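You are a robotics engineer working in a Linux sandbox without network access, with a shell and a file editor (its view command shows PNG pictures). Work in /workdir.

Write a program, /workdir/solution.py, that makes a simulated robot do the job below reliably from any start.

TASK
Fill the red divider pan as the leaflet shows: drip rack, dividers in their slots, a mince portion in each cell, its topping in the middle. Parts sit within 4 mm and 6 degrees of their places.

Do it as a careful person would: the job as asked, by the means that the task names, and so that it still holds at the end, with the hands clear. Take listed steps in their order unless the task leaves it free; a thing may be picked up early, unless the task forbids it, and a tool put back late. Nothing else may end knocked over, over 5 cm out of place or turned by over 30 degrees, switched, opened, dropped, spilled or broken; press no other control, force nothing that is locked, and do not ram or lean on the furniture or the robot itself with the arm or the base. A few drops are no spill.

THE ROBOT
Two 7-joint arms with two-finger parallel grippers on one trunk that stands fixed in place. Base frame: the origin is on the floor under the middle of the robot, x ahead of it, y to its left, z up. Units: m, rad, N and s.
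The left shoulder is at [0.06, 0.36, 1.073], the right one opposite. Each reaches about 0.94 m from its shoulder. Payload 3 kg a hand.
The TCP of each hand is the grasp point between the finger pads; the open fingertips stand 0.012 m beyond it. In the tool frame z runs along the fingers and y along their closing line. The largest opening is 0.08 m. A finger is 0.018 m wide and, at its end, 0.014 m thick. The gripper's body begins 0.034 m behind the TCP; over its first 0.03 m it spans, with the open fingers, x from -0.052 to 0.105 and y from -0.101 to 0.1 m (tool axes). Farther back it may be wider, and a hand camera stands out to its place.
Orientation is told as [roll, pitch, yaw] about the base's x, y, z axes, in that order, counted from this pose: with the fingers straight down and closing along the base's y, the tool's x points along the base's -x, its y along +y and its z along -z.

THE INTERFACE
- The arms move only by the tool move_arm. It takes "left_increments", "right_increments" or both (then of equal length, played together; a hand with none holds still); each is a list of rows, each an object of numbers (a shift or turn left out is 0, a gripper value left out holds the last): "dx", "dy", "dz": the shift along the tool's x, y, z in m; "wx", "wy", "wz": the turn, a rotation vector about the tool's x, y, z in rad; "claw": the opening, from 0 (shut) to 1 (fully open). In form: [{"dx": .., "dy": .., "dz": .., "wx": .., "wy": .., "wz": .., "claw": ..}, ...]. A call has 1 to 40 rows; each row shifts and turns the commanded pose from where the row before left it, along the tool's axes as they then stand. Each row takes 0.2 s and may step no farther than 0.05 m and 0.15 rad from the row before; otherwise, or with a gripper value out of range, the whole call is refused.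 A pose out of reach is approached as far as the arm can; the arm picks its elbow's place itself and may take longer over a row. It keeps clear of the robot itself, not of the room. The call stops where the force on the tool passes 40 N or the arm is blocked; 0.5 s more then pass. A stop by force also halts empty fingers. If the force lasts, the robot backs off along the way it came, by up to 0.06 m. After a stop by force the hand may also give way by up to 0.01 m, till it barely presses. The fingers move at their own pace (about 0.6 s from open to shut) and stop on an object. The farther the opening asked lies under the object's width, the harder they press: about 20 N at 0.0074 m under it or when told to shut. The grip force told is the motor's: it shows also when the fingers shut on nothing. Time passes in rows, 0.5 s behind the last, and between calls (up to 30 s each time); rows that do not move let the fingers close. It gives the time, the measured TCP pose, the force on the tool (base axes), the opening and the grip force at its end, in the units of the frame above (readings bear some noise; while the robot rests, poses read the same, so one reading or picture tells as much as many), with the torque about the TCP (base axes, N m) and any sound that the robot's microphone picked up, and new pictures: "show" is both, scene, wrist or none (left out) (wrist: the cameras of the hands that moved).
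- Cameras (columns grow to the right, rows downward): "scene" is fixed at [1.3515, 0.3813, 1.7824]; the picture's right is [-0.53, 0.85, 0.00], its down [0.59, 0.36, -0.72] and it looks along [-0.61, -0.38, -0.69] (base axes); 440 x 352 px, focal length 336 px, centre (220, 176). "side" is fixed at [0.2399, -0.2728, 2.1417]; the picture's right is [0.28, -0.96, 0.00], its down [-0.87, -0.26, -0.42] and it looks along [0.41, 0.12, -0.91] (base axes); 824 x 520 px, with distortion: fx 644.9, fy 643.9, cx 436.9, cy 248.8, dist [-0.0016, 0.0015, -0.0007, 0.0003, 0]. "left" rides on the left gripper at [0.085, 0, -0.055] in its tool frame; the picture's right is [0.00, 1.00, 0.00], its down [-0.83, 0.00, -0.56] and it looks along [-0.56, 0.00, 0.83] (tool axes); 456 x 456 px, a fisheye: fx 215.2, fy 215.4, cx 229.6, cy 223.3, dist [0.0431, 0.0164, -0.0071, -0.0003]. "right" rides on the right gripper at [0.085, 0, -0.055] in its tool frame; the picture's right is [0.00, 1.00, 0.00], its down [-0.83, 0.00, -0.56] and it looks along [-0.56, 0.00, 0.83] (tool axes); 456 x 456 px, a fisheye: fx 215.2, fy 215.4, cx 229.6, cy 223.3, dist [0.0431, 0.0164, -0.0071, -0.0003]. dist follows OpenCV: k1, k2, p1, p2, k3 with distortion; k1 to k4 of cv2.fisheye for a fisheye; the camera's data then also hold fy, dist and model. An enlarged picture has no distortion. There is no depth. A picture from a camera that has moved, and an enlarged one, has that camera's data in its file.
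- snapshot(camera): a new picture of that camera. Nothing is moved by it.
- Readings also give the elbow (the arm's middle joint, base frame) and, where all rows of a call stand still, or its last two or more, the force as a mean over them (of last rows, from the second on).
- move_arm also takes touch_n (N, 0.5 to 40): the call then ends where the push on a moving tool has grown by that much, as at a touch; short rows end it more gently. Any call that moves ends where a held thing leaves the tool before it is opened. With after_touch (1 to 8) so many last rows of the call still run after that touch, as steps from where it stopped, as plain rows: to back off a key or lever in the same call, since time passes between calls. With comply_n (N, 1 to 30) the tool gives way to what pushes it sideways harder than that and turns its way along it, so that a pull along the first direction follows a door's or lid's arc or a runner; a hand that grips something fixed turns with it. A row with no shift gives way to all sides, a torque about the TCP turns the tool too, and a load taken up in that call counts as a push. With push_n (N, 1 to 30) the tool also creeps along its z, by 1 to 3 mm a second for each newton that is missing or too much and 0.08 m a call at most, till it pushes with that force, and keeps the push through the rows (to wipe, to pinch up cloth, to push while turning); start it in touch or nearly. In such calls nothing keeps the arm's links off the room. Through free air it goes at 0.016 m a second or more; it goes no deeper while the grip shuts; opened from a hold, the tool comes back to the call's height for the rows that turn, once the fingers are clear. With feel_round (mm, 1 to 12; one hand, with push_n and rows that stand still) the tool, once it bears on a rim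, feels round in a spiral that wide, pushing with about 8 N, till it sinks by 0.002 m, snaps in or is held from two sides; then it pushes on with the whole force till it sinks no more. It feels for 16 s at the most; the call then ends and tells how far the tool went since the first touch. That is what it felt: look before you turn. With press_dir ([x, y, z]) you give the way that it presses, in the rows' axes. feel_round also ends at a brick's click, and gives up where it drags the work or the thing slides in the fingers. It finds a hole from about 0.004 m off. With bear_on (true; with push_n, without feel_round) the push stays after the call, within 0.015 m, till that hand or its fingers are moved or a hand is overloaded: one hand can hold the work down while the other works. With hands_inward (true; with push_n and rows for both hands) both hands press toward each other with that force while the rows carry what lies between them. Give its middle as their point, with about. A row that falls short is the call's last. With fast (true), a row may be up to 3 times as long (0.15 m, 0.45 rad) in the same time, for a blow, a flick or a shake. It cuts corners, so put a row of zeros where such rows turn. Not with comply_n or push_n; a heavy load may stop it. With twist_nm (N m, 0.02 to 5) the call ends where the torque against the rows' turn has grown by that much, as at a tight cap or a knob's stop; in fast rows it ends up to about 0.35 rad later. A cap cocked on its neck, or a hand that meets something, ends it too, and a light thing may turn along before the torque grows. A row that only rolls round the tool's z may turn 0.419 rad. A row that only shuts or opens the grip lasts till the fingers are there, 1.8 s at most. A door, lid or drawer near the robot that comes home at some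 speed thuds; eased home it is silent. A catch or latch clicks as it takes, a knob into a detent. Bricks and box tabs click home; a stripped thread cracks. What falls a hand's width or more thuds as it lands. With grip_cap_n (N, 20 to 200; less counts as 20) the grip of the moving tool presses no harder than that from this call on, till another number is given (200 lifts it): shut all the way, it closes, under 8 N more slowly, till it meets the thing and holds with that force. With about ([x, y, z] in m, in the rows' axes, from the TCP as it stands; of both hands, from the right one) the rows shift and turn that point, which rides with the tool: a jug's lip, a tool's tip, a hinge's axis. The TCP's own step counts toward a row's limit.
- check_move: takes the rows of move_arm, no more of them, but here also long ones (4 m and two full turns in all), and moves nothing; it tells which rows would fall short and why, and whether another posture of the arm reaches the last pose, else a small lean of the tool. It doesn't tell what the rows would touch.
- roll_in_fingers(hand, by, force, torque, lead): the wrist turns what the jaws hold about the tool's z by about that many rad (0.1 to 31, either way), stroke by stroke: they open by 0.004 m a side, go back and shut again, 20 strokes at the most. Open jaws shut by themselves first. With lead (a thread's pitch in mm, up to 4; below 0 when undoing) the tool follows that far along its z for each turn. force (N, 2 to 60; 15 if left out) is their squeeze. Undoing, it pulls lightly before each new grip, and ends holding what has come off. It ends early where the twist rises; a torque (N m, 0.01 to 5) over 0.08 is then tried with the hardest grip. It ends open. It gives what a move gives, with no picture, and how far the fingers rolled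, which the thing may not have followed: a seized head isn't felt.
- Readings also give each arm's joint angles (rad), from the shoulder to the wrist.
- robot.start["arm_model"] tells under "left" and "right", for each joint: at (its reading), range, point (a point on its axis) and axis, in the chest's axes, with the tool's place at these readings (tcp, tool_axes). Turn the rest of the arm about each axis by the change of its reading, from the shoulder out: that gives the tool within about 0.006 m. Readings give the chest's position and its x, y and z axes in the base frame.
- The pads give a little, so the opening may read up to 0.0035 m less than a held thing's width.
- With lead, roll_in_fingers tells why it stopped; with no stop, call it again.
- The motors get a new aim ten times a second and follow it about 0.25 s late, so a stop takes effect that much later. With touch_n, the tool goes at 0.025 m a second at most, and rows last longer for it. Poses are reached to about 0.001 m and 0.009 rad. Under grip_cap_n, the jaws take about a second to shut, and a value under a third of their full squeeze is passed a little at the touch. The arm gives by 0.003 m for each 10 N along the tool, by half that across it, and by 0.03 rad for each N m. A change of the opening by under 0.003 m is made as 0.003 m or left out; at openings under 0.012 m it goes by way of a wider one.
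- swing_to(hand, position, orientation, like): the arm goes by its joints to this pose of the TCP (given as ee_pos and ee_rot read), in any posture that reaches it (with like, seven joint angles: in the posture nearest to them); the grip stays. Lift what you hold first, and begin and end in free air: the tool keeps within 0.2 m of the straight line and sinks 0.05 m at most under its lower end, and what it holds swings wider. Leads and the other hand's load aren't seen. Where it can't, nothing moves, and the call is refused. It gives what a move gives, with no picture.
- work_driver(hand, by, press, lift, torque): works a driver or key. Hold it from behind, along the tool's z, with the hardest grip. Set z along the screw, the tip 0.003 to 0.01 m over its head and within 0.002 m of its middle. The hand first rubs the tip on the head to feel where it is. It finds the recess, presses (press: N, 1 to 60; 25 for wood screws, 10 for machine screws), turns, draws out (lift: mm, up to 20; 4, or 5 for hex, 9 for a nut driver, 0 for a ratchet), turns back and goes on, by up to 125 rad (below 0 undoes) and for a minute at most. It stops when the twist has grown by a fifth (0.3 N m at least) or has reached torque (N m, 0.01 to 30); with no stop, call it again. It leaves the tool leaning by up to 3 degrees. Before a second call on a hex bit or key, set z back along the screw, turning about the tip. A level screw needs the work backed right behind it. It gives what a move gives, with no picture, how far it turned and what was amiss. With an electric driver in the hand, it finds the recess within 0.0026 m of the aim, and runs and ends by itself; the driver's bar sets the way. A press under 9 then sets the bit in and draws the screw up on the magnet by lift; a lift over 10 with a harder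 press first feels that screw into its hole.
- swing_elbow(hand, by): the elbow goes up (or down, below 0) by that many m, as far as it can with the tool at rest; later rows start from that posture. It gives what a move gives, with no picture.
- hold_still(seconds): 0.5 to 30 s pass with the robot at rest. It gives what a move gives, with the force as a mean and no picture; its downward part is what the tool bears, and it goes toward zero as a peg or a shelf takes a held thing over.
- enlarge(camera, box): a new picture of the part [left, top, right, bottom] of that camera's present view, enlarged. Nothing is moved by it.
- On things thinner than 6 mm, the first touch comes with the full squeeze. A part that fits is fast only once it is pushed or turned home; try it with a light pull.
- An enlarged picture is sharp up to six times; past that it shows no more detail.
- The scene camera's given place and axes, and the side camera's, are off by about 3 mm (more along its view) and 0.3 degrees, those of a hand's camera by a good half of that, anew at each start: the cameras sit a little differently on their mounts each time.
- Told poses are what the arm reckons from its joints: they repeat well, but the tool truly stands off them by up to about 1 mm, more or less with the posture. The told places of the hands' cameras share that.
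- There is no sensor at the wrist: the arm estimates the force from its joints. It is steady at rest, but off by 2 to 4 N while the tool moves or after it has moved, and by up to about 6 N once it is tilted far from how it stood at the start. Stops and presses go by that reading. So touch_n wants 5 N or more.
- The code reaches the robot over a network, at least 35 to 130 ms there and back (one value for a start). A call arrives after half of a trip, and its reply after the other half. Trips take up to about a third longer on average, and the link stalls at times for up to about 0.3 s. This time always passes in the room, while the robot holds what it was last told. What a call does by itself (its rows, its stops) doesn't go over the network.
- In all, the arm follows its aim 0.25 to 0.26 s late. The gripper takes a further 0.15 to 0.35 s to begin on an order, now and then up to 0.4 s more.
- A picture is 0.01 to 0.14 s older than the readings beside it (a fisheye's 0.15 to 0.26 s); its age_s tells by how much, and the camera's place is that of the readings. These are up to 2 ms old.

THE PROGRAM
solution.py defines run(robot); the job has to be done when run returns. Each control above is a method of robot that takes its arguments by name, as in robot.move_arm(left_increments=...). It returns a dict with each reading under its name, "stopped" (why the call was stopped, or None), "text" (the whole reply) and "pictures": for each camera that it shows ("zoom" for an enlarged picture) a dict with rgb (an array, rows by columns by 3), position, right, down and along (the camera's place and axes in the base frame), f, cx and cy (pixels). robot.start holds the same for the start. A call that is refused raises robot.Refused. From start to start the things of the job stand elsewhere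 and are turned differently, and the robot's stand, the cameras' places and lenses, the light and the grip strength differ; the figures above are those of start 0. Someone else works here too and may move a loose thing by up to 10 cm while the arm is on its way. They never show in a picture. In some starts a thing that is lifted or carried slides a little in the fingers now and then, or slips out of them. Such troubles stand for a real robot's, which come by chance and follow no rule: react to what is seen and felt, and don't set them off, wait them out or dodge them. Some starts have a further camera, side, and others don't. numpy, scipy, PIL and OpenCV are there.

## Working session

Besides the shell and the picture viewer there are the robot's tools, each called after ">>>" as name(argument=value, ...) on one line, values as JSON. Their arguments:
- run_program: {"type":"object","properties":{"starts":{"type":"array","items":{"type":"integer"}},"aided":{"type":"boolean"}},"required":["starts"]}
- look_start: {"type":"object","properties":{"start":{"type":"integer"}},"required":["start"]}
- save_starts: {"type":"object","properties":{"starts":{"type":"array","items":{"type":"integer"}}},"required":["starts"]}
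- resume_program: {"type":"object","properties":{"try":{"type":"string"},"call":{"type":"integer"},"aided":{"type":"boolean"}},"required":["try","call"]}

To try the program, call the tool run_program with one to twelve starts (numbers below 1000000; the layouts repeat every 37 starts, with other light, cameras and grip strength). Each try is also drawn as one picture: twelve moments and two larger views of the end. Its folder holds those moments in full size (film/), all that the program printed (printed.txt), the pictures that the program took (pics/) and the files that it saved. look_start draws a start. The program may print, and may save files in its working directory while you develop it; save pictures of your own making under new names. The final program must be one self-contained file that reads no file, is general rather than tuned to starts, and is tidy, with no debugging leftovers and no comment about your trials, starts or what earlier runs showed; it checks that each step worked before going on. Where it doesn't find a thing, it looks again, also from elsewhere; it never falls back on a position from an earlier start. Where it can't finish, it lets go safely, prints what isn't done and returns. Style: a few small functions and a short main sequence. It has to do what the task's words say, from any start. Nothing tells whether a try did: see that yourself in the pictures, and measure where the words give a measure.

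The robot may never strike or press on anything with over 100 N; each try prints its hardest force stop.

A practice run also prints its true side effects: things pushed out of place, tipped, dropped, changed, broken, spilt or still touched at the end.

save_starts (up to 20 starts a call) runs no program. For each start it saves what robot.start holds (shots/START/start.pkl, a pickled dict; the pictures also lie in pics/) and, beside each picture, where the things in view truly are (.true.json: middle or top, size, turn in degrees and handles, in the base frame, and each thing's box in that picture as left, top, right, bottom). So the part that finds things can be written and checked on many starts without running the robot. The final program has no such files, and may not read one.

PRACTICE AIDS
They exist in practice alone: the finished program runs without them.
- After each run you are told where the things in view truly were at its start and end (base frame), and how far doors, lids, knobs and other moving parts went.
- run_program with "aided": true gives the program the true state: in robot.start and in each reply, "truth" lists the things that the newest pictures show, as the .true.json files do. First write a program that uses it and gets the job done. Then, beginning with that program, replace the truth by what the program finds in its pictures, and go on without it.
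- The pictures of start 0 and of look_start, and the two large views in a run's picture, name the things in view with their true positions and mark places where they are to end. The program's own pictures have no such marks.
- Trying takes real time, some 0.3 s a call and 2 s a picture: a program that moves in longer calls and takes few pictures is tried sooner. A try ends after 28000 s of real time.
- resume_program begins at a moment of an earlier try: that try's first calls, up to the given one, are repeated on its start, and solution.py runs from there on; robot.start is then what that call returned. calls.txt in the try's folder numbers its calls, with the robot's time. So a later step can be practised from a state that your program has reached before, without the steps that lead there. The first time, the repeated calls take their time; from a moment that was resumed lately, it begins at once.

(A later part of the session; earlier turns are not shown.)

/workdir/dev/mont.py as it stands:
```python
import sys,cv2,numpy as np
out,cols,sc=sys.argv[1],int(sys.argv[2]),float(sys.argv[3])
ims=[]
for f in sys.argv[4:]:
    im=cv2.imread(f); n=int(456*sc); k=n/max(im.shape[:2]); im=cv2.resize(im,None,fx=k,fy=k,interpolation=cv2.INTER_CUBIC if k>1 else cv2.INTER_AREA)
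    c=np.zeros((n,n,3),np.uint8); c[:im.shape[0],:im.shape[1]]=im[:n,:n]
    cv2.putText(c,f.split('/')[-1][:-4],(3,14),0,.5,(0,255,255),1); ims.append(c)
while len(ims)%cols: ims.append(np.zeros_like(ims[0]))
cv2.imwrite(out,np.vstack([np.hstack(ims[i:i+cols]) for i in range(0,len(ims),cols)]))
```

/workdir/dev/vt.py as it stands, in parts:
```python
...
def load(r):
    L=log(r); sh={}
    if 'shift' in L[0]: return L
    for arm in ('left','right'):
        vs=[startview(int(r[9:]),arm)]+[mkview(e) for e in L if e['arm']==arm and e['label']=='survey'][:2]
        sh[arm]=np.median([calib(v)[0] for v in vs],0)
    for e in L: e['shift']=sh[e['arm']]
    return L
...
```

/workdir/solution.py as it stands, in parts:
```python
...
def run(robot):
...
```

View /workdir/out/events061a.png

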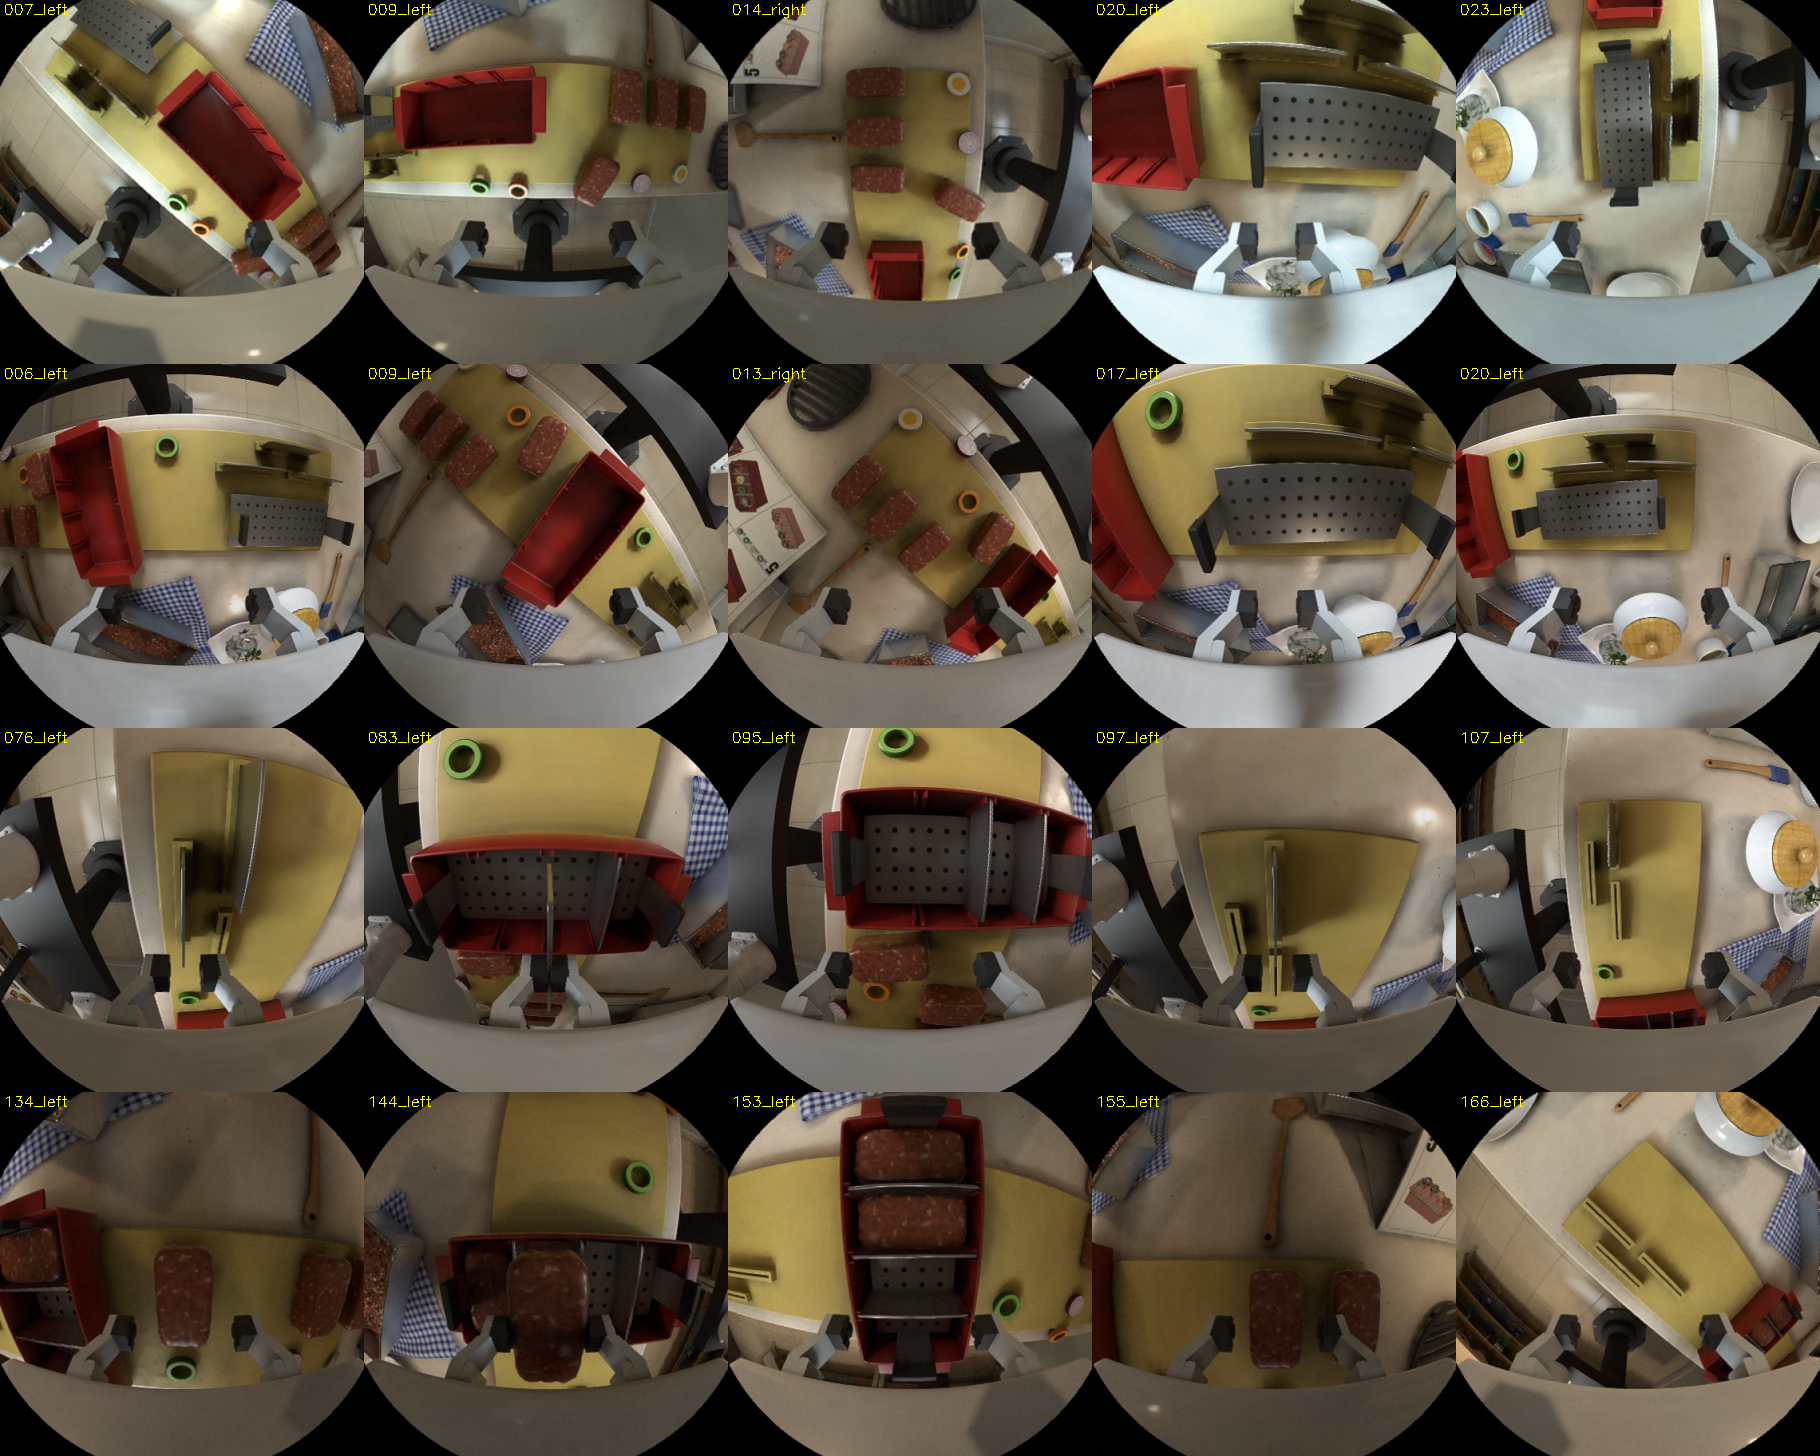

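View /workdir/out/events061b.png

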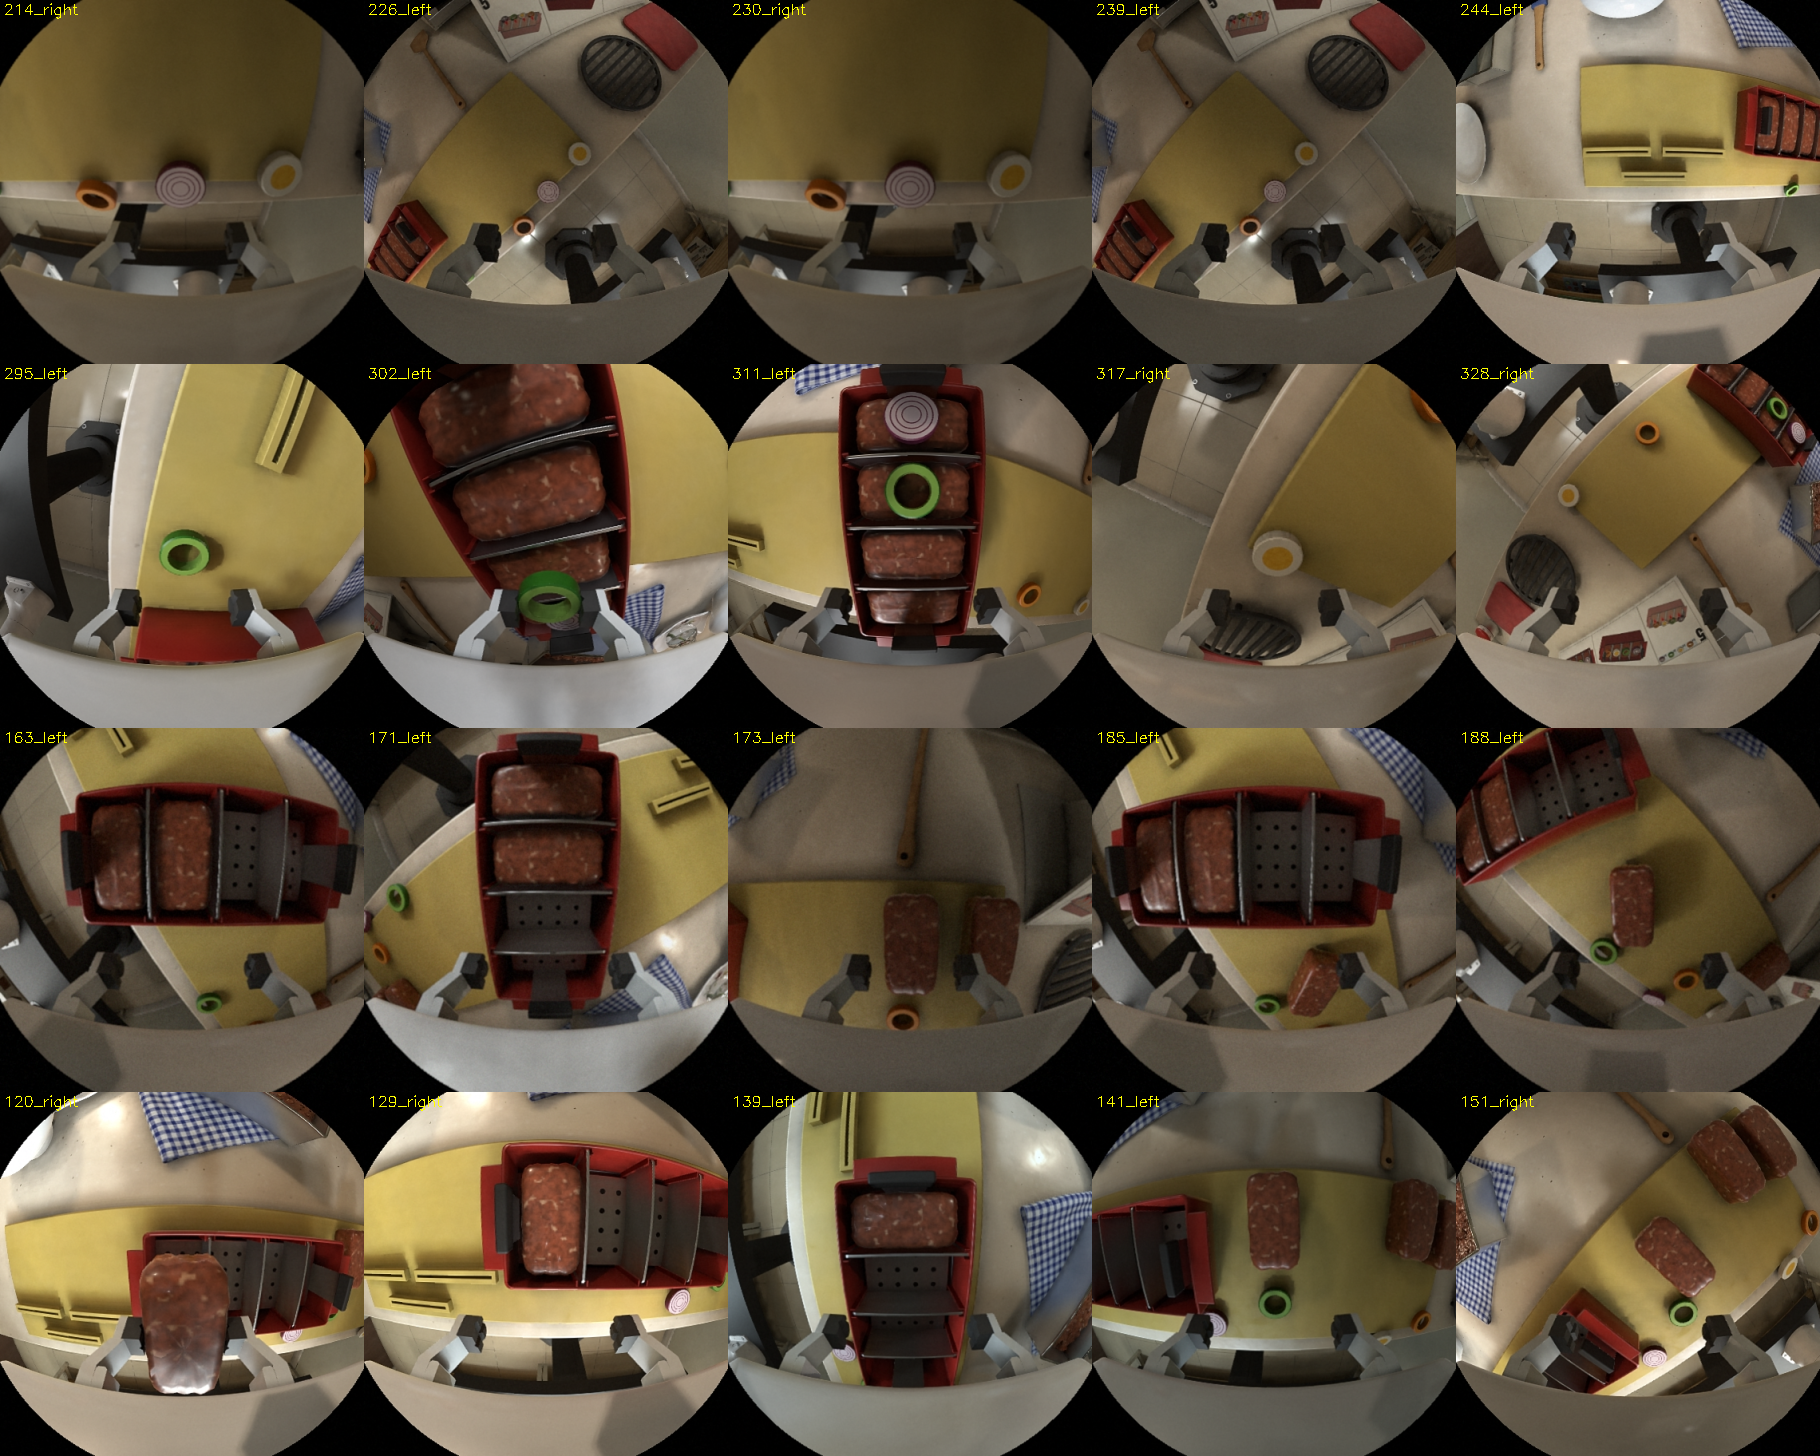

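```bash
cd /workdir && for e in 156:19:24 164:16:21 164:96:108 163:154:167 159:213:245 164:316:329 155:172:189 158:140:152; do IFS=: read s a b <<<"$e"; d=$(ls -d runs/061_start*$s); echo "== $s"; awk -v a=$a -v b=$b '$1>=a && $1<=b' $d/calls.txt | cut -c1-140 | tr '\n' ';'; echo; done; echo; cat runs/061_start*/calls.txt | sed -E 's/^[0-9]+ [0-9.]+ s //' | sort | uniq -c | sort -rn | head; grep -n "^def " solution.py | tail -45
```

```text
== 156
19 84.7 s move_arm;20 91.6 s move_arm;21 95.9 s move_arm;22 97.5 s move_arm;23 116.2 s move_arm;24 121.0 s move_arm;
== 164
16 60.0 s move_arm;17 61.5 s move_arm;18 64.1 s move_arm;19 65.6 s move_arm;20 70.9 s move_arm;21 72.4 s move_arm;
== 164
96 236.6 s move_arm;97 238.2 s move_arm;98 239.8 s move_arm;99 241.4 s move_arm;100 242.9 s move_arm;101 252.9 s move_arm;102 254.4 s move_arm;103 255.5 s move_arm;104 256.9 s move_arm;105 258.0 s move_arm;106 258.8 s move_arm;107 263.4 s move_arm;108 264.9 s move_arm;
== 163
154 342.5 s move_arm;155 344.5 s move_arm;156 345.7 s move_arm;157 346.7 s move_arm;158 347.7 s move_arm;159 354.7 s move_arm;160 356.2 s move_arm;161 361.4 s move_arm;162 362.6 s move_arm;163 365.1 s move_arm;164 367.3 s move_arm;165 368.1 s move_arm;166 371.6 s move_arm;167 373.2 s move_arm;
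== 159
213 575.1 s move_arm;214 576.7 s move_arm;215 578.0 s move_arm;216 579.4 s move_arm;217 581.4 s move_arm;218 582.8 s hold_still;219 583.6 s move_arm;220 591.8 s move_arm;221 593.4 s move_arm;222 594.6 s move_arm;223 597.0 s move_arm;224 597.8 s move_arm;225 598.6 s move_arm;226 599.6 s move_arm;227 600.7 s move_arm;228 601.7 s move_arm;229 603.4 s move_arm;230 605.0 s move_arm;231 610.2 s move_arm;232 611.8 s move_arm;233 612.9 s move_arm;234 614.3 s move_arm;235 616.3 s move_arm;236 617.7 s hold_still;237 618.5 s move_arm;238 623.8 s move_arm;239 625.3 s move_arm;240 627.1 s move_arm;241 628.5 s move_arm;242 629.5 s move_arm;243 630.6 s move_arm;244 631.6 s move_arm;245 635.6 s move_arm;
== 164
316 695.0 s move_arm;317 695.9 s move_arm;318 697.0 s move_arm;319 697.9 s move_arm;320 699.8 s move_arm;321 701.4 s move_arm;322 707.0 s move_arm;323 708.6 s move_arm;324 709.8 s move_arm;325 711.2 s move_arm;326 713.1 s move_arm;327 714.5 s hold_still;328 715.2 s move_arm;329 719.3 s move_arm;
== 155
172 344.9 s move_arm;173 346.3 s move_arm;174 348.4 s move_arm;175 349.6 s move_arm;176 350.6 s move_arm;177 351.6 s move_arm;178 353.4 s move_arm;179 354.9 s move_arm;180 360.1 s move_arm;181 361.6 s move_arm;182 362.9 s move_arm;183 364.3 s move_arm;184 366.2 s move_arm;185 367.6 s hold_still;186 368.5 s move_arm;187 374.0 s move_arm;188 375.5 s move_arm;189 376.9 s move_arm;
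== 158
140 366.0 s move_arm;141 366.9 s move_arm;142 368.5 s move_arm;143 369.9 s move_arm;144 372.1 s move_arm;145 373.1 s move_arm;146 374.1 s move_arm;147 375.1 s move_arm;148 381.7 s move_arm;149 383.3 s move_arm;150 387.5 s move_arm;151 389.1 s move_arm;152 394.6 s move_arm;

   3407 move_arm
    128 hold_still
     13 swing_to
31:def frame(x=0.0, y=0.0, z=0.0, roll=0.0, pitch=0.0, yaw=0.0):
40:def unframe(pose):
47:def raised(pose, height):
51:def at_least(pose, height):
56:def apply(pose, points):
60:def apart(pose, other):
64:def wrapped(angle, period=2 * np.pi):
68:def box(xs, ys, zs):
73:def rounded(half_x, half_y, corner, levels):
81:def mirrored(*parts):
102:def hand_parts(gap):
142:def solids(parts):
177:def crosses(planes, eye, points, depth=1.0, margin=0.0):
288:def fit(outlines, pose, views, slack, reach=0.008, things=(), twins=()):
319:def mount_error(view):
326:def top_side(view, pose):
337:def stencil(outline, yaw, cell):
349:def spot(kind, views, middle, half, level=BOARD):
374:def rests(kind, pose, board):
388:def levelled(pose):
567:def surface(parts):
581:def hand_points(gap):
617:def leanings(tips, offsets=(0,)):
623:def holds(kind):
632:def turns(kind):
637:def effort(arms, poses, rise):
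650:def hindrance(poses, gap, relief):
657:def ways_to_take(arms, kind, pose, relief):
665:def ways_to_put(arms, kind, goal, relief, grips=None):
678:def onward(arms, kind, goal, relief):
685:def way_to_slide(arms, thing, motion, relief):
695:def free(kind, places, relief, margin):
703:def stopovers(kind, relief):
711:def route(arms, kind, pose, goal, relief):
724:def best_shift(arms, thing, relief):
741:def carriage(arm, kind, hold, end, relief, detours):
764:def way_down(arm, kind, hold, aim, inward, relief):
801:def alike(kind):
805:def nearest(views, pose):
1009:def straighten(arm, hold, relief):
1266:def run(robot):
```

```bash
cd /workdir && sed -n 812,1130p solution.py
```

```text
    def __init__(self, robot):
        self.arms = [Arm(robot, "left", 1), Arm(robot, "right", -1)]
        self.busy = self.arms[0]
        self.board = self.pan = None
        self.loose, self.placed = [], {}
        self.stocked = HOLDERS  # the stands that still hold their dividers
        self.handled = []  # the part that was reached for last
        self.releases = {}  # the arm that let a placed part go, and its pose then

    def partner(self, arm):
        return self.arms[arm is self.arms[0]]

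    def others(self, thing=None):
        return [other for other in (self.pan, *self.loose, *self.placed.values()) if other not in (None, thing)]

    def relief(self, without=None):
        return Relief(self.board, self.others(without))

    def missing(self, kind):
        """How many parts of this kind aren't accounted for."""
        kinds = alike(kind)
        return sum(step.kind in kinds for step in STEPS) - sum(thing.kind in kinds for thing in self.others())

    def rules_out(self, thing):
        """Whether another part is noted at this one's place, or it would lie too deep in the pan for a grip."""
        hollow = ("rack",) if thing.kind in ("mince", FALLEN) else ("rack", "pan")
        point = thing.middle() + (0, 0, 0.004)
        return any(other.holds(point) for other in self.others() if other.kind not in hollow)

    def place(self, step):
        """Where a part belongs; a topping half way between the middles of its cell and of its portion."""
        portion = STEPS[STEPS.index(step) - len(CELLS)]
        x, y = self.offset(portion)[:2] / 2 if step.kind in TOPPINGS and portion in self.placed else (0, 0)
        return self.pan.pose @ frame(x, y + step.along, step.height)

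    def offset(self, step):
        """How a placed part is shifted and turned from its place."""
        place, thing = self.place(step), self.placed[step]
        *_, roll, pitch, yaw = unframe(inv(place) @ thing.pose)
        shift = (thing.middle() - Thing(step.kind, place).middle()) @ place[:3, :3]
        return np.r_[shift, roll, pitch, 0 if step.kind in TOPPINGS else wrapped(yaw, np.pi)]

    def sits(self, step, share=1.0):
        """Whether a part lies within that share of the 4 mm and 6 degrees that are allowed."""
        return step in self.placed and max(norm(self.offset(step)[:2]) / 0.004, abs(self.offset(step)[2]) / 0.006,
                                           norm(self.offset(step)[3:]) / np.radians(6)) < share

    def park(self, arm):
        return any(apart(arm.pose, arm.home) < 0.02 or arm.hop(arm.home, 0.17) for _ in range(3))

    def travel(self, arm, pose, height=0.15, **options):
        """Go to the pose once the other arm is out of the way."""
        self.busy = arm
        return self.park(self.partner(arm)) and arm.hop(pose, height, **options)

    def look_down(self, place, height, ways=8, holder=None):
        """A picture from as nearly that high above the place as an arm gets, turned in one of so many ways."""
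        options = []
        for arm, way in product([holder] if holder else self.arms, range(ways)):
            wanted = place @ frame(z=height, yaw=2 * np.pi * way / ways) @ frame(pitch=0.3) @ inv(CAMERA)
            pose = arm.within_reach(wanted)
            cost = 2 * apart(pose, wanted) + 0.012 * abs(arm.twist(pose) - arm.twist(arm.pose))
            cost += 0.03 * (arm is not self.busy) + (abs(arm.twist(pose)) > 2.4 or arm.trespasses(pose))
            options.append((cost, arm, pose))
        _, arm, pose = min(options, key=lambda option: option[0])
        self.travel(arm, pose, max(height - 0.08, 0.15), gap=None if holder else 0.08)
        return arm.look()

    def fit(self, thing, pose, views, slack, reach, outlines=OUTLINES):
        others = self.others(thing)
        twins = [other for other in others if other.kind == thing.kind == "mince" and outlines is OUTLINES]
        return fit(outlines[thing.kind], pose, views, slack, reach, others, twins)

    def measure(self, thing, views, reach=0.005):
        """Set a loose thing's pose right by the pictures; how well it then fits them."""
        pose, quality = self.fit(thing, thing.pose, views, SLACK[thing.kind][LOOSE], reach)
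        fits = [(quality, quality, levelled(pose) if thing.kind == FALLEN else pose)]
        if thing.kind in FOOD:
            ways = rests(thing.kind, thing.pose, self.board)
            fits = fits if pose[2, 3] > min(way[2, 3] for way in ways) - 0.003 else []
            for way in ways:
                slack = (8, 8, 0.7, 0.5, 0.5, 8) if way[2, 2] > 0.999 else (8, 8, 2, 3, 3, 8)
                pose, quality = self.fit(thing, way, views, slack, reach)
                fits.append((quality + 0.08, quality, pose))
        _, quality, thing.pose = max(fits, key=lambda result: result[0])
        return quality

    def search(self, kind, views):
        """The missing parts of this kind that show in the pictures."""
        rated, count = [], self.missing(kind)
        for likeness, pose in spot(kind, views, self.board[:2, 3], BOARD_HALF + 0.13)[:2 * count + 4] if count else ():
            thing = Thing(kind, pose)
            if not any(other.holds(thing.middle()) for other in self.others() if other.kind != "rack"):
                quality = self.measure(thing, nearest(views, pose), 0.008)
                astray = abs(apply(inv(self.board), thing.middle()[None])[0, :2]) - BOARD_HALF - 0.03
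                rated.append((likeness * quality - norm(astray.clip(0)), quality, thing))
        found = []
        for rating, quality, thing in sorted(rated, key=lambda entry: -entry[0]):
            if rating > 0.06 and quality > SEEN and not any(other.holds(thing.middle()) for other in found):
                found.append(thing)
        return found[:count]

    def hunt(self, kind, near):
        """Look from four sides for a missing part near this pose, perhaps on top of others. True if it is seen."""
        def doubt(thing):
            return 1.5 * norm(thing.middle()[:2] - near[:2, 3]) + self.rules_out(thing)

        views, rated = [self.look_down(frame(*near[:2, 3] + aside, BOARD), 0.21) for aside in SIDES], {}
        for form, level in product(alike(kind), (0, 0.012) if "divider" in kind else (0, 0.042, 0.056)):
            slack = (10, 5, 3, 3, 3, 6) if form == "divider" else SLACK[FALLEN][LOOSE]
            spots = spot(form, views, near[:2, 3], (0.15, 0.15), BOARD + level)
            guesses = {Thing(form, pose): likeness for likeness, pose in spots}
            for thing in sorted(guesses, key=lambda guess: doubt(guess) - guesses[guess])[:3]:
                thing.pose, quality = self.fit(thing, thing.pose, views, slack, 0.008, FROM_ASIDE)
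                rated[thing] = quality - doubt(thing)
        best = max(rated, key=rated.get, default=None)
        if best and rated[best] > 0.45 and (best.kind == "divider" or self.measure(best, views) > SEEN):
            self.loose.append(best)
        return best in self.loose

    def fit_pan(self, pose, views, reach, held=()):
        """The pan's pose by its rim and the dividers in it, and how well it fits. A handle may pass for the rim."""
        slots = [SLOT_LINES[step.along] for step in self.placed if step.kind == "divider"]
        inside = [thing for thing in self.placed.values() if thing.kind != "divider"]
        slack = (reach / MM, reach / MM, 1, 0.2, 0.2, reach / MM / 2)
        fits = [(*fit(slots + OUTLINES["pan"], pose @ frame(y=y), views, slack, reach, [*inside, *held]), abs(y))
                for y in (0, -0.018, 0.018)]
        return max(fits, key=lambda result: result[1] - 3 * result[2])[:2]

    def locate_pan(self, views):
        """Find the pan, where it was or elsewhere. True if it is seen."""
        pose, quality = self.fit_pan(self.pan.pose, views, 0.006) if self.pan else (None, 0)
        if quality < CLEAR:
            fits = [fit(OUTLINES["pan"], guess, nearest(views, guess), (8, 8, 1, 0.2, 0.2, 4))
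                    for _, guess in spot("pan", views, self.board[:2, 3], BOARD_HALF + 0.08)[:3]]
            pose, quality = max(fits + [(pose, quality)], key=lambda result: result[1])
        if quality > SEEN:
            self.set_pan(pose)
        return quality > SEEN

    def set_pan(self, pose):
        """Note the pan's pose; what lies in it moves along."""
        x, y, *_, yaw = unframe(pose)
        before = unframe(self.pan.pose)[5] if self.pan else 0
        pose = frame(x, y, BOARD, yaw=before + wrapped(yaw - before, np.pi))
        for thing in self.placed.values():
            thing.pose = pose @ inv(self.pan.pose) @ thing.pose
        if self.pan and apart(pose, self.pan.pose) > 0.005:
            self.releases.clear()
        self.pan = Thing("pan", pose)

    def find_board(self):
        """True once the board shows in the hands' pictures, taken from other places if need be."""
        views = [arm.view() for arm in self.arms]
        for x in (0.55, 0.7, None):
            found = spot("board", views, (0.65, 0.1), (0.35, 0.7))
            if found and found[0][0] > 0.3:
                self.board = found[0][1]
                return True
            views += [self.look_down(frame(x, y, BOARD), 0.36) for y in (0.4, -0.2) if x]
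        return False

    def survey(self, aside=0.0):
        """Look over the whole board and note where the pan and all parts that aren't yet in it are."""
        places = sorted((0.32, 0.11, -0.11, -0.32), key=lambda y: -y * self.busy.side)
        views = [self.look_down(self.board @ frame(aside, y + aside), 0.3) for y in places]
        for _, pose in spot("board", views, self.board[:2, 3], BOARD_HALF + 0.1)[:1]:
            x, y, *_, yaw = unframe(fit(OUTLINES["board"][:1], pose, views, (10, 10, 1, 0.2, 0.2, 2))[0])
            self.board = frame(x, y, BOARD, yaw=yaw)
        self.loose = []
        if not self.locate_pan(views):
            return
        dividers = [Thing("divider", self.board @ frame(x, y, yaw=np.pi / 2)) for x, y in self.stocked]
        self.loose += [thing for thing in dividers if self.measure(thing, nearest(views, thing.pose), 0.003) > SEEN]
        for kind in ("rack", "mince", "green pepper", "orange pepper", "egg", "onion"):
            self.loose += self.search(kind, views)
        for thing in self.handled + self.search(FALLEN, views) + [Thing("divider", self.board @ frame(*HOLDERS[1]))]:
            if self.missing(thing.kind):
                self.hunt(thing.kind, frame(aside, aside) @ thing.pose)

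    def inspect(self, step):
        """Look into the pan and note whether this part is at its place, and how it lies."""
        aside = -np.copysign(0.06, step.along) if step.kind == "divider" else 0
        views = [self.look_down(self.pan.pose @ frame(0, step.along + aside), 0.19, 4 if step.kind in FOOD else 2)]
        self.placed.pop(step, None)
        if self.locate_pan(views):
            thing = Thing(step.kind, self.place(step))
            shifts = (0, -0.006, 0.006) if step.kind in FOOD else (0,)
            fits = [self.fit(thing, thing.pose @ frame(x), views, SLACK[step.kind][PLACED],
                             0.008 if step.kind in FOOD else 0.004, IN_PAN) for x in shifts]
            thing.pose, quality = max(fits, key=lambda result: result[1])
            if quality > 0.5:
                self.placed[step] = thing


# ---------------------------------------------------------------- the job

def straighten(arm, hold, relief):
    """Stand a held divider on the board, which squares it in the fingers. Gives the hold as the touch tells it."""
    ways = [ways_to_put([arm], "divider", place, relief, hold[None]) for place in stopovers(FALLEN, relief)[:150:5]]
    costs, poses = min(ways, key=lambda way: way[0].min())
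    pose = poses[0, costs.argmin()]
    if costs.min() > NO_WAY or not arm.hop(raised(pose, 0.03), 0.2):
        return hold
    arm.settle(raised(pose, -0.012), 8)
    slid = (arm.pose[2, 3] - pose[2, 3]) / pose[2, 2]
    return hold @ frame(z=slid) if abs(slid) < 0.011 else hold


class Cook(Kitchen):
    """Takes the parts and puts them into the pan."""

    def goal(self, step):
        """Where a part is to be let go: at its place, but mince far enough in to pass the rack's handles."""
        if step.kind != "mince":
            return self.place(step)
        along = np.clip(step.along, *self.offset(STEPS[0])[1] + np.array([-0.0803, 0.0803]))
        return self.pan.pose @ frame(0, along, step.height)

    def slide(self, thing, motion):
        """Draw a thing along with the shut fingertips on its top."""
        arm, pose = way_to_slide(self.arms, thing, motion, self.relief(thing)) or (None, None)
        if arm and self.travel(arm, raised(pose, 0.005), gap=0):
            arm.draw(motion)

    def loosen(self, thing):
        """Slide a thing that is hemmed in or too far off to where it can be gripped. True if it is seen there."""
        if self.measure(thing, [self.look_down(frame(*thing.pose[:3, 3]), 0.19)]) < SEEN:
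            return False
        motion = best_shift(self.arms, thing, self.relief(thing))
        self.slide(thing, motion)
        self.loose.remove(thing)
        return self.hunt(thing.kind, motion @ thing.pose)

    def centre(self, step):
        """Slide a portion that lies in its cell to the middle of it."""
        x, y, *_, yaw = self.offset(step)
        place = self.place(step)
        self.slide(self.placed[step], place @ inv(place @ frame(x, y, yaw=yaw)))

    def nudge(self, step):
        """Take a topping again just as it was let go, and shift it by most of what it lies off."""
        arm, grip = self.releases.pop(step)
        aim = frame(*self.pan.pose[:2, :2] @ self.offset(step)[:2] * -0.85) @ grip
        if self.travel(arm, raised(grip, 0.012), gap=GRIPS[step.kind].width + 0.012) and arm.settle(grip, 6):
            arm.pinch(step.kind)
            if arm.has(step.kind) and arm.move(raised(grip, 0.004), raised(aim, 0.004)) and arm.settle(aim, 6):
                self.releases[step] = arm, aim
        arm.let_go(GRIPS[step.kind].width + 0.008)

    def approach(self, thing, goal):
        """Bring the open hand over the thing till a close look bears out where it is. Gives arm, hold and grip."""
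        for _ in range(4):
            relief = self.relief(thing)
            costs, poses, gaps = ways_to_take(self.arms, thing.kind, thing.pose, relief)
            costs += onward(self.arms, thing.kind, goal, relief)[..., None]
            side, hold, turn = np.unravel_index(costs.argmin(), costs.shape)
            arm, grip, before = self.arms[side], poses[hold, turn], thing.pose
            if costs.min() > NO_WAY or not self.travel(arm, raised(grip, 0.045), gap=gaps[hold, turn]):
                break
            if self.measure(thing, [arm.look()]) < STILL_THERE[thing.kind]:
                break
            change = unframe(inv(before) @ thing.pose)
            if norm(change[:3]) < 0.007 and norm(change[3:]) < 0.15:
                return arm, holds(thing.kind)[hold], thing.pose @ inv(before) @ grip
        return None, None, None

    def take(self, thing, goal):
        """Grip the thing and lift it a little. Gives the arm and its hold, or None."""
        arm, hold, grip = self.approach(thing, goal)
        if arm is None:
            return None
        kind, gap, up = thing.kind, arm.gap, frame(*thing.pose[:3, 2] * 0.02) @ grip
        if kind == FALLEN and top_side(arm.magnify(thing.parts()[0]), thing.pose) < 0:
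            thing.pose = thing.pose @ frame(yaw=np.pi)
        arm.move(raised(up, arm.pose[2, 3] - up[2, 3]), up)
        if arm.settle(grip, 6):
            if kind == FALLEN:  # so thin that the fingertips have to touch the board
                arm.move(raised(arm.pose, -0.004), touch_n=6, step=0.0005)
            arm.pinch(kind)
            self.stocked = [(x, y) for x, y in self.stocked if apart(self.board @ frame(x, y), thing.pose) > 0.02]
            if arm.has(kind) and arm.gap < GRIPS[kind].width + 0.004:
                if any(not arm.has(kind) or arm.move(up) for _ in range(3)) and arm.has(kind):
                    return self.upend(arm, thing) if kind == FALLEN else (arm, hold)
        arm.let_go(gap)
        return None

    def upend(self, arm, thing):
        """Pass a divider that is held by its edges to the other hand, and take it back by its faces.

        Gives the arm and its hold; if it goes wrong, None, and the divider is laid down again.
        """
        other, quarter = self.partner(arm), -arm.side * np.pi / 2
        meeting = frame(0.66, 0, 1.12, roll=quarter / 2, yaw=quarter)
        top = np.sign(arm.pose[:3, 1] @ thing.pose[:3, 1])
        crosswise = meeting @ frame(z=-0.0115, roll=-top * np.pi / 2) @ frame(z=-0.0245)
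        if (self.travel(arm, meeting) and other.take_from(arm, crosswise @ BY_END)
                and other.move(meeting @ inv(UPENDED) @ BY_END) and arm.take_from(other, meeting) and self.park(other)):
            thing.kind = "divider"
            return arm, UPENDED
        for holder in self.arms:
            if holder.has("divider"):
                thing.pose = stopovers(FALLEN, self.relief(thing))[0]
                self.set_down(holder, thing.pose)
        return None

    def set_down(self, arm, place):
        """Lower whatever the hand holds till it touches, and let it go."""
        self.travel(arm, raised(place, 0.13), 0.2)
        arm.settle(raised(place, 0.012), 6)
        arm.let_go(0.08)

    def put(self, arm, thing, hold, step, stopover=None):
        """Carry the thing to its place, or to the stopover, and let it go there. False if it doesn't get there.

        One that won't go into the pan is taken back to where it came from.
        """
        kind, origin, into_pan = thing.kind, thing.pose, stopover is None
```

```bash
cd /workdir && sed -n 1130,1280p solution.py; grep -n "hold_still" solution.py
```

```text
        def release():
            costs, poses = ways_to_put([arm], kind, self.goal(step) if into_pan else stopover, relief, hold[None])
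            return poses[0, costs.argmin()]

        def shift(x, y):
            return self.pan.pose @ frame(x, y) @ inv(self.pan.pose)

        inward = -np.copysign(0.004, step.along) if into_pan and abs(step.along) > 0.07 else 0
        dodges, down = cycle(DODGES), False
        for attempt in range(8):
            relief = self.relief(thing)
            aim = release()
            detours = [shift(x, 0) for x in ((0, 0.115, -0.115) if into_pan and not attempt else (0,))]
            if arm.move(*carriage(arm, kind, hold, shift(0, inward) @ aim, relief, detours)) and arm.has(kind):
                view = arm.look()
                hold = self.measure_held(arm, thing, hold, view)
                steady = not into_pan or self.check_pan(arm, thing, view, may_search=attempt < 4)
                if steady and norm((release() - aim)[:2, 3]) < 0.005:
                    aim = shift(*next(dodges)) @ release()
                    down = self.lower(arm, kind, way_down(arm, kind, hold, aim, shift(0, inward), relief))
                    if kind == "divider" and not down and arm.has(kind):
                        hold = straighten(arm, hold, relief)
            if down or not arm.has(kind):
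                break
        held, thing.pose = arm.has(kind), arm.pose @ inv(hold)
        self.releases.pop(step, None)
        if down and into_pan:
            self.releases[step] = arm, arm.pose
        if held and into_pan and not down:
            self.put(arm, thing, hold, step, origin)
        else:
            arm.let_go(GRIPS[kind].width + 0.008)
        return held and down

    def lower(self, arm, kind, way):
        """Feel the way down with the held thing. False if it catches; one that has slid in the grip lands early."""
        arm.move(way[0])
        down = all(arm.settle(pose, 6 if kind in FOOD else 8) and arm.has(kind) for pose in way[1:])
        return down or kind != "mince" and apart(arm.pose, way[-1]) < 0.014

    def measure_held(self, arm, thing, hold, view):
        """The hold as the picture shows it, since things slide in the fingers."""
        thing.pose, slack = arm.pose @ inv(hold), SLACK[thing.kind][HELD]
        if slack:
            pose, quality = self.fit(thing, thing.pose, [view], slack, 0.004)
            thing.pose = pose if quality > SEEN else thing.pose
        return inv(thing.pose) @ arm.pose

    def check_pan(self, arm, thing, view, may_search):
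        """True if the pan is about where it was; else it is looked for from higher up."""
        pose, quality = self.fit_pan(self.pan.pose, [view], 0.003, [thing])
        steep = view.eye[2] > BOARD + 0.115
        if quality > CLEAR and apart(pose, self.pan.pose) < (0.004 if steep else 0.007):
            self.set_pan(pose if steep else self.pan.pose)
        elif may_search:
            self.locate_pan([self.look_down(self.pan.pose, 0.3, holder=arm)])
            return False
        return True

    def fetch(self, step):
        """Bring the handiest part of this kind to its place, or one move nearer to it. False if that goes wrong."""
        goal = self.goal(step)
        routes = [(*route(self.arms, thing.kind, thing.pose, goal, self.relief(thing)), thing)
                  for thing in self.loose if thing.kind in alike(step.kind)]
        if not routes:
            return False
        cost, stopover, thing = min(routes, key=lambda option: option[0] + 20 * apart(option[2].pose, goal))
        self.handled = [thing]
        if cost > NO_WAY:
            return thing.kind in (*FOOD, FALLEN) and self.loosen(thing)
        taken = self.take(thing, goal if stopover is None else stopover)
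        if not taken:
            return False
        if self.put(taken[0], thing, taken[1], step, stopover) and stopover is not None:
            thing.pose = stopover
            return True
        self.loose.remove(thing)
        self.inspect(step)
        return step in self.placed or self.hunt(thing.kind, thing.pose)

    def correct(self, step):
        """Shift a part toward its place without taking it out of the pan. False if that isn't the way for it."""
        if step.kind == "mince":
            self.centre(step)
        elif step.kind in TOPPINGS and step in self.releases and self.sits(step, 1.3):
            self.nudge(step)
        else:
            return False
        return True

    def fill(self, step):
        """See a part into its place, with new looks and new tries if it is moved, lost or lands badly.

        While a lost part isn't found, no other one is fetched, for it may lie in the way.
        """
        corrections, unseen = 0, self.missing(step.kind)
        for attempt in range(12):
            if step in self.placed:
                if self.sits(step, (0.4 if step.kind in FOOD else 0.9) + 0.08 * corrections) or corrections == 4:
                    break
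                corrections += 1
                if self.correct(step):
                    self.inspect(step)
                    continue
                self.loose.append(self.placed.pop(step))
            if self.missing(step.kind) > unseen or not self.fetch(step):
                self.survey((0, 0.03, -0.03)[attempt % 3])
                if self.missing(step.kind):
                    self.inspect(step)
        return self.sits(step, 2)

    def take_stock(self):
        """Find the board, the pan and the parts, with new looks from aside while some are missing."""
        for aside in (0, -0.04, 0.04) if self.find_board() else ():
            self.survey(aside)
            if self.pan and not any(self.missing(step.kind) for step in STEPS):
                break
        return self.pan is not None

    def recheck(self, step):
        self.inspect(step)
        if not self.sits(step, 0.9):
            self.fill(step)

    def finish(self):
        """Lay down whatever a hand still holds, take the hands away and tell what isn't done."""
        for arm in self.arms:
            if any(arm.has(kind) for kind in GRIPS):
                self.set_down(arm, stopovers(FALLEN, self.relief())[0])
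            self.park(arm)
        for step in STEPS:
            if not self.sits(step):
                print(f"Not done: the {step.kind} at {step.along / MM:+.0f} mm along the pan isn't at its place")


def run(robot):
    cook = Cook(robot)
    try:
        if cook.take_stock() and all(cook.fill(step) for step in STEPS):
            for step in STEPS[-len(TOPPINGS):-1]:
                cook.recheck(step)
    except robot.Refused as refusal:
        print("A move was refused:", refusal)
    cook.finish()
520:            self.reading = self.robot.hold_still(seconds=0.8)
```

```bash
cd /workdir && sed -n 480,562p solution.py; python - <<'E'
import glob,json,subprocess
d=glob.glob('runs/061_start*159')[0]
for f in sorted(glob.glob(d+'/pics/*.json')):
    n=int(f.split('/')[-1][:3])
    if 205<=n<=290: print(f.split('/')[-1],[round(v,3) for v in json.load(open(f))['position']])
p=[f for f in sorted(glob.glob(d+'/pics/*.png')) if 210<=int(f.split('/')[-1][:3])<=290]
subprocess.run(['python','dev/mont.py','out/events061c.png','5','0.8']+p[:15])
E
```

```text
            joints, high = self.reading[self.name + "_joint angles"], at_least(self.pose, 0.22)
            if abs(joints[0]) < 1.6:
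                break
            self.move(high)
            with suppress(self.robot.Refused):
                self.reading = self.robot.swing_to(
                    hand=self.name, position=high[:3, 3].tolist(), like=[0, 0, 0, joints[3], 0, *joints[5:]],
                    orientation=Rotation.from_matrix(high[:3, :3]).as_euler("xyz").tolist())
        return arrived

    def settle(self, goal, touch):
        """Feel the way to the pose; False if something stays in the way."""
        for _ in range(4):
            before = self.pose
            if self.move(goal, touch_n=touch) or apart(self.pose, goal) < 0.0025:
                return True
            if apart(self.pose, before) < 0.0015:
                break
        return False

    def draw(self, motion):
        """Press down lightly from here, and keep pressing while the hand makes the motion."""
        self.send([{}] * 3)
        press = dict(push_n=max(self.reading[self.name + "_wrist_force"][2] + 4, 1),
                     press_dir=(self.pose[2, :3] * (1, -1, 1)).tolist())
        self.send([{}] * 10, **press)
        self.move(motion @ self.pose, step=0.0017, **press)
        self.move(raised(self.pose, 0.03))

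    def fingers(self, gap, **options):
        self.send([{"claw": float(np.clip(gap / 0.08, 0, 1))}], **options)

    def pinch(self, kind):
        """Shut the fingers on steel, with a capped force on firm food, and on soft food just far enough to bear it."""
        width, force = GRIPS[kind].width, GRIPS[kind].force
        if force is None:
            return self.fingers(0, grip_cap_n=200)
        asked = width - 0.0012 - force / 3300 if kind in SOFT else 0
        for _ in range(5):
            self.fingers(asked, grip_cap_n=20)
            self.reading = self.robot.hold_still(seconds=0.8)
            if self.squeeze > force or self.gap < width - 0.006:
                return
            asked -= min(force + 1.3 - self.squeeze, 4.5) / 3000
            self.fingers(self.gap + 0.005)

    def let_go(self, gap):
        self.fingers(gap)
        self.move(raised(self.pose, 0.012), touch_n=8)
        self.move(raised(self.pose, 0.04))

    def take_from(self, other, grip):
        """Take over a divider from the other hand; the one that ends empty draws back. False if that is this one."""
        if self.move(grip @ frame(z=0.06), gap=0.024) and self.settle(grip, 8):
            self.pinch("divider")
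        empty = other if self.has("divider") and self.gap < 0.005 else self
        empty.fingers(empty.gap + 0.02)
        empty.move(empty.pose @ frame(z=0.06))
        return empty is other

    def has(self, kind):
        return self.squeeze > 0.5 and self.gap > 0.5 * GRIPS[kind].width

    def view(self):
        """The last picture, with the camera's place set right by where the open fingers show."""
        view = View(self.reading["pictures"][self.name], self.pose, self.gap)
        if self.gap > 0.0797 and len(self.mount_errors) < 7:
            self.mount_errors.append(mount_error(view))
        view.eye -= self.pose[:3, :3] @ np.median(self.mount_errors or [np.zeros(3)], 0)
        return view

    def magnify(self, points):
        """The part of the last picture that shows these points, enlarged."""
        pixels = self.view().project(points)
        part = np.clip([*pixels.min(0) - 15, *pixels.max(0) + 15], 0, len(self.view().rgb)).astype(int).tolist()
        return View(self.robot.enlarge(camera=self.name, box=part)["pictures"]["zoom"], self.pose, self.gap)

    def look(self):
        self.send([{}] * 5, show="wrist")
        return self.view()


# ---------------------------------------------------------------- planning grips
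212_right.json [0.732, -0.046, 1.111]
214_right.json [0.681, -0.301, 1.041]
226_left.json [0.64, -0.334, 1.231]
230_right.json [0.676, -0.301, 1.044]
239_left.json [0.641, -0.333, 1.231]
244_left.json [0.716, 0.328, 1.222]
246_left.json [0.717, 0.118, 1.222]
248_left.json [0.716, -0.102, 1.221]
252_right.json [0.716, -0.311, 1.219]
254_right.json [0.679, -0.299, 1.042]
258_left.json [0.633, -0.341, 1.073]
265_left.json [0.735, 0.158, 1.132]
275_left.json [0.735, 0.115, 1.113]
277_left.json [0.497, -0.022, 1.009]
284_left.json [0.749, 0.119, 1.096]
```

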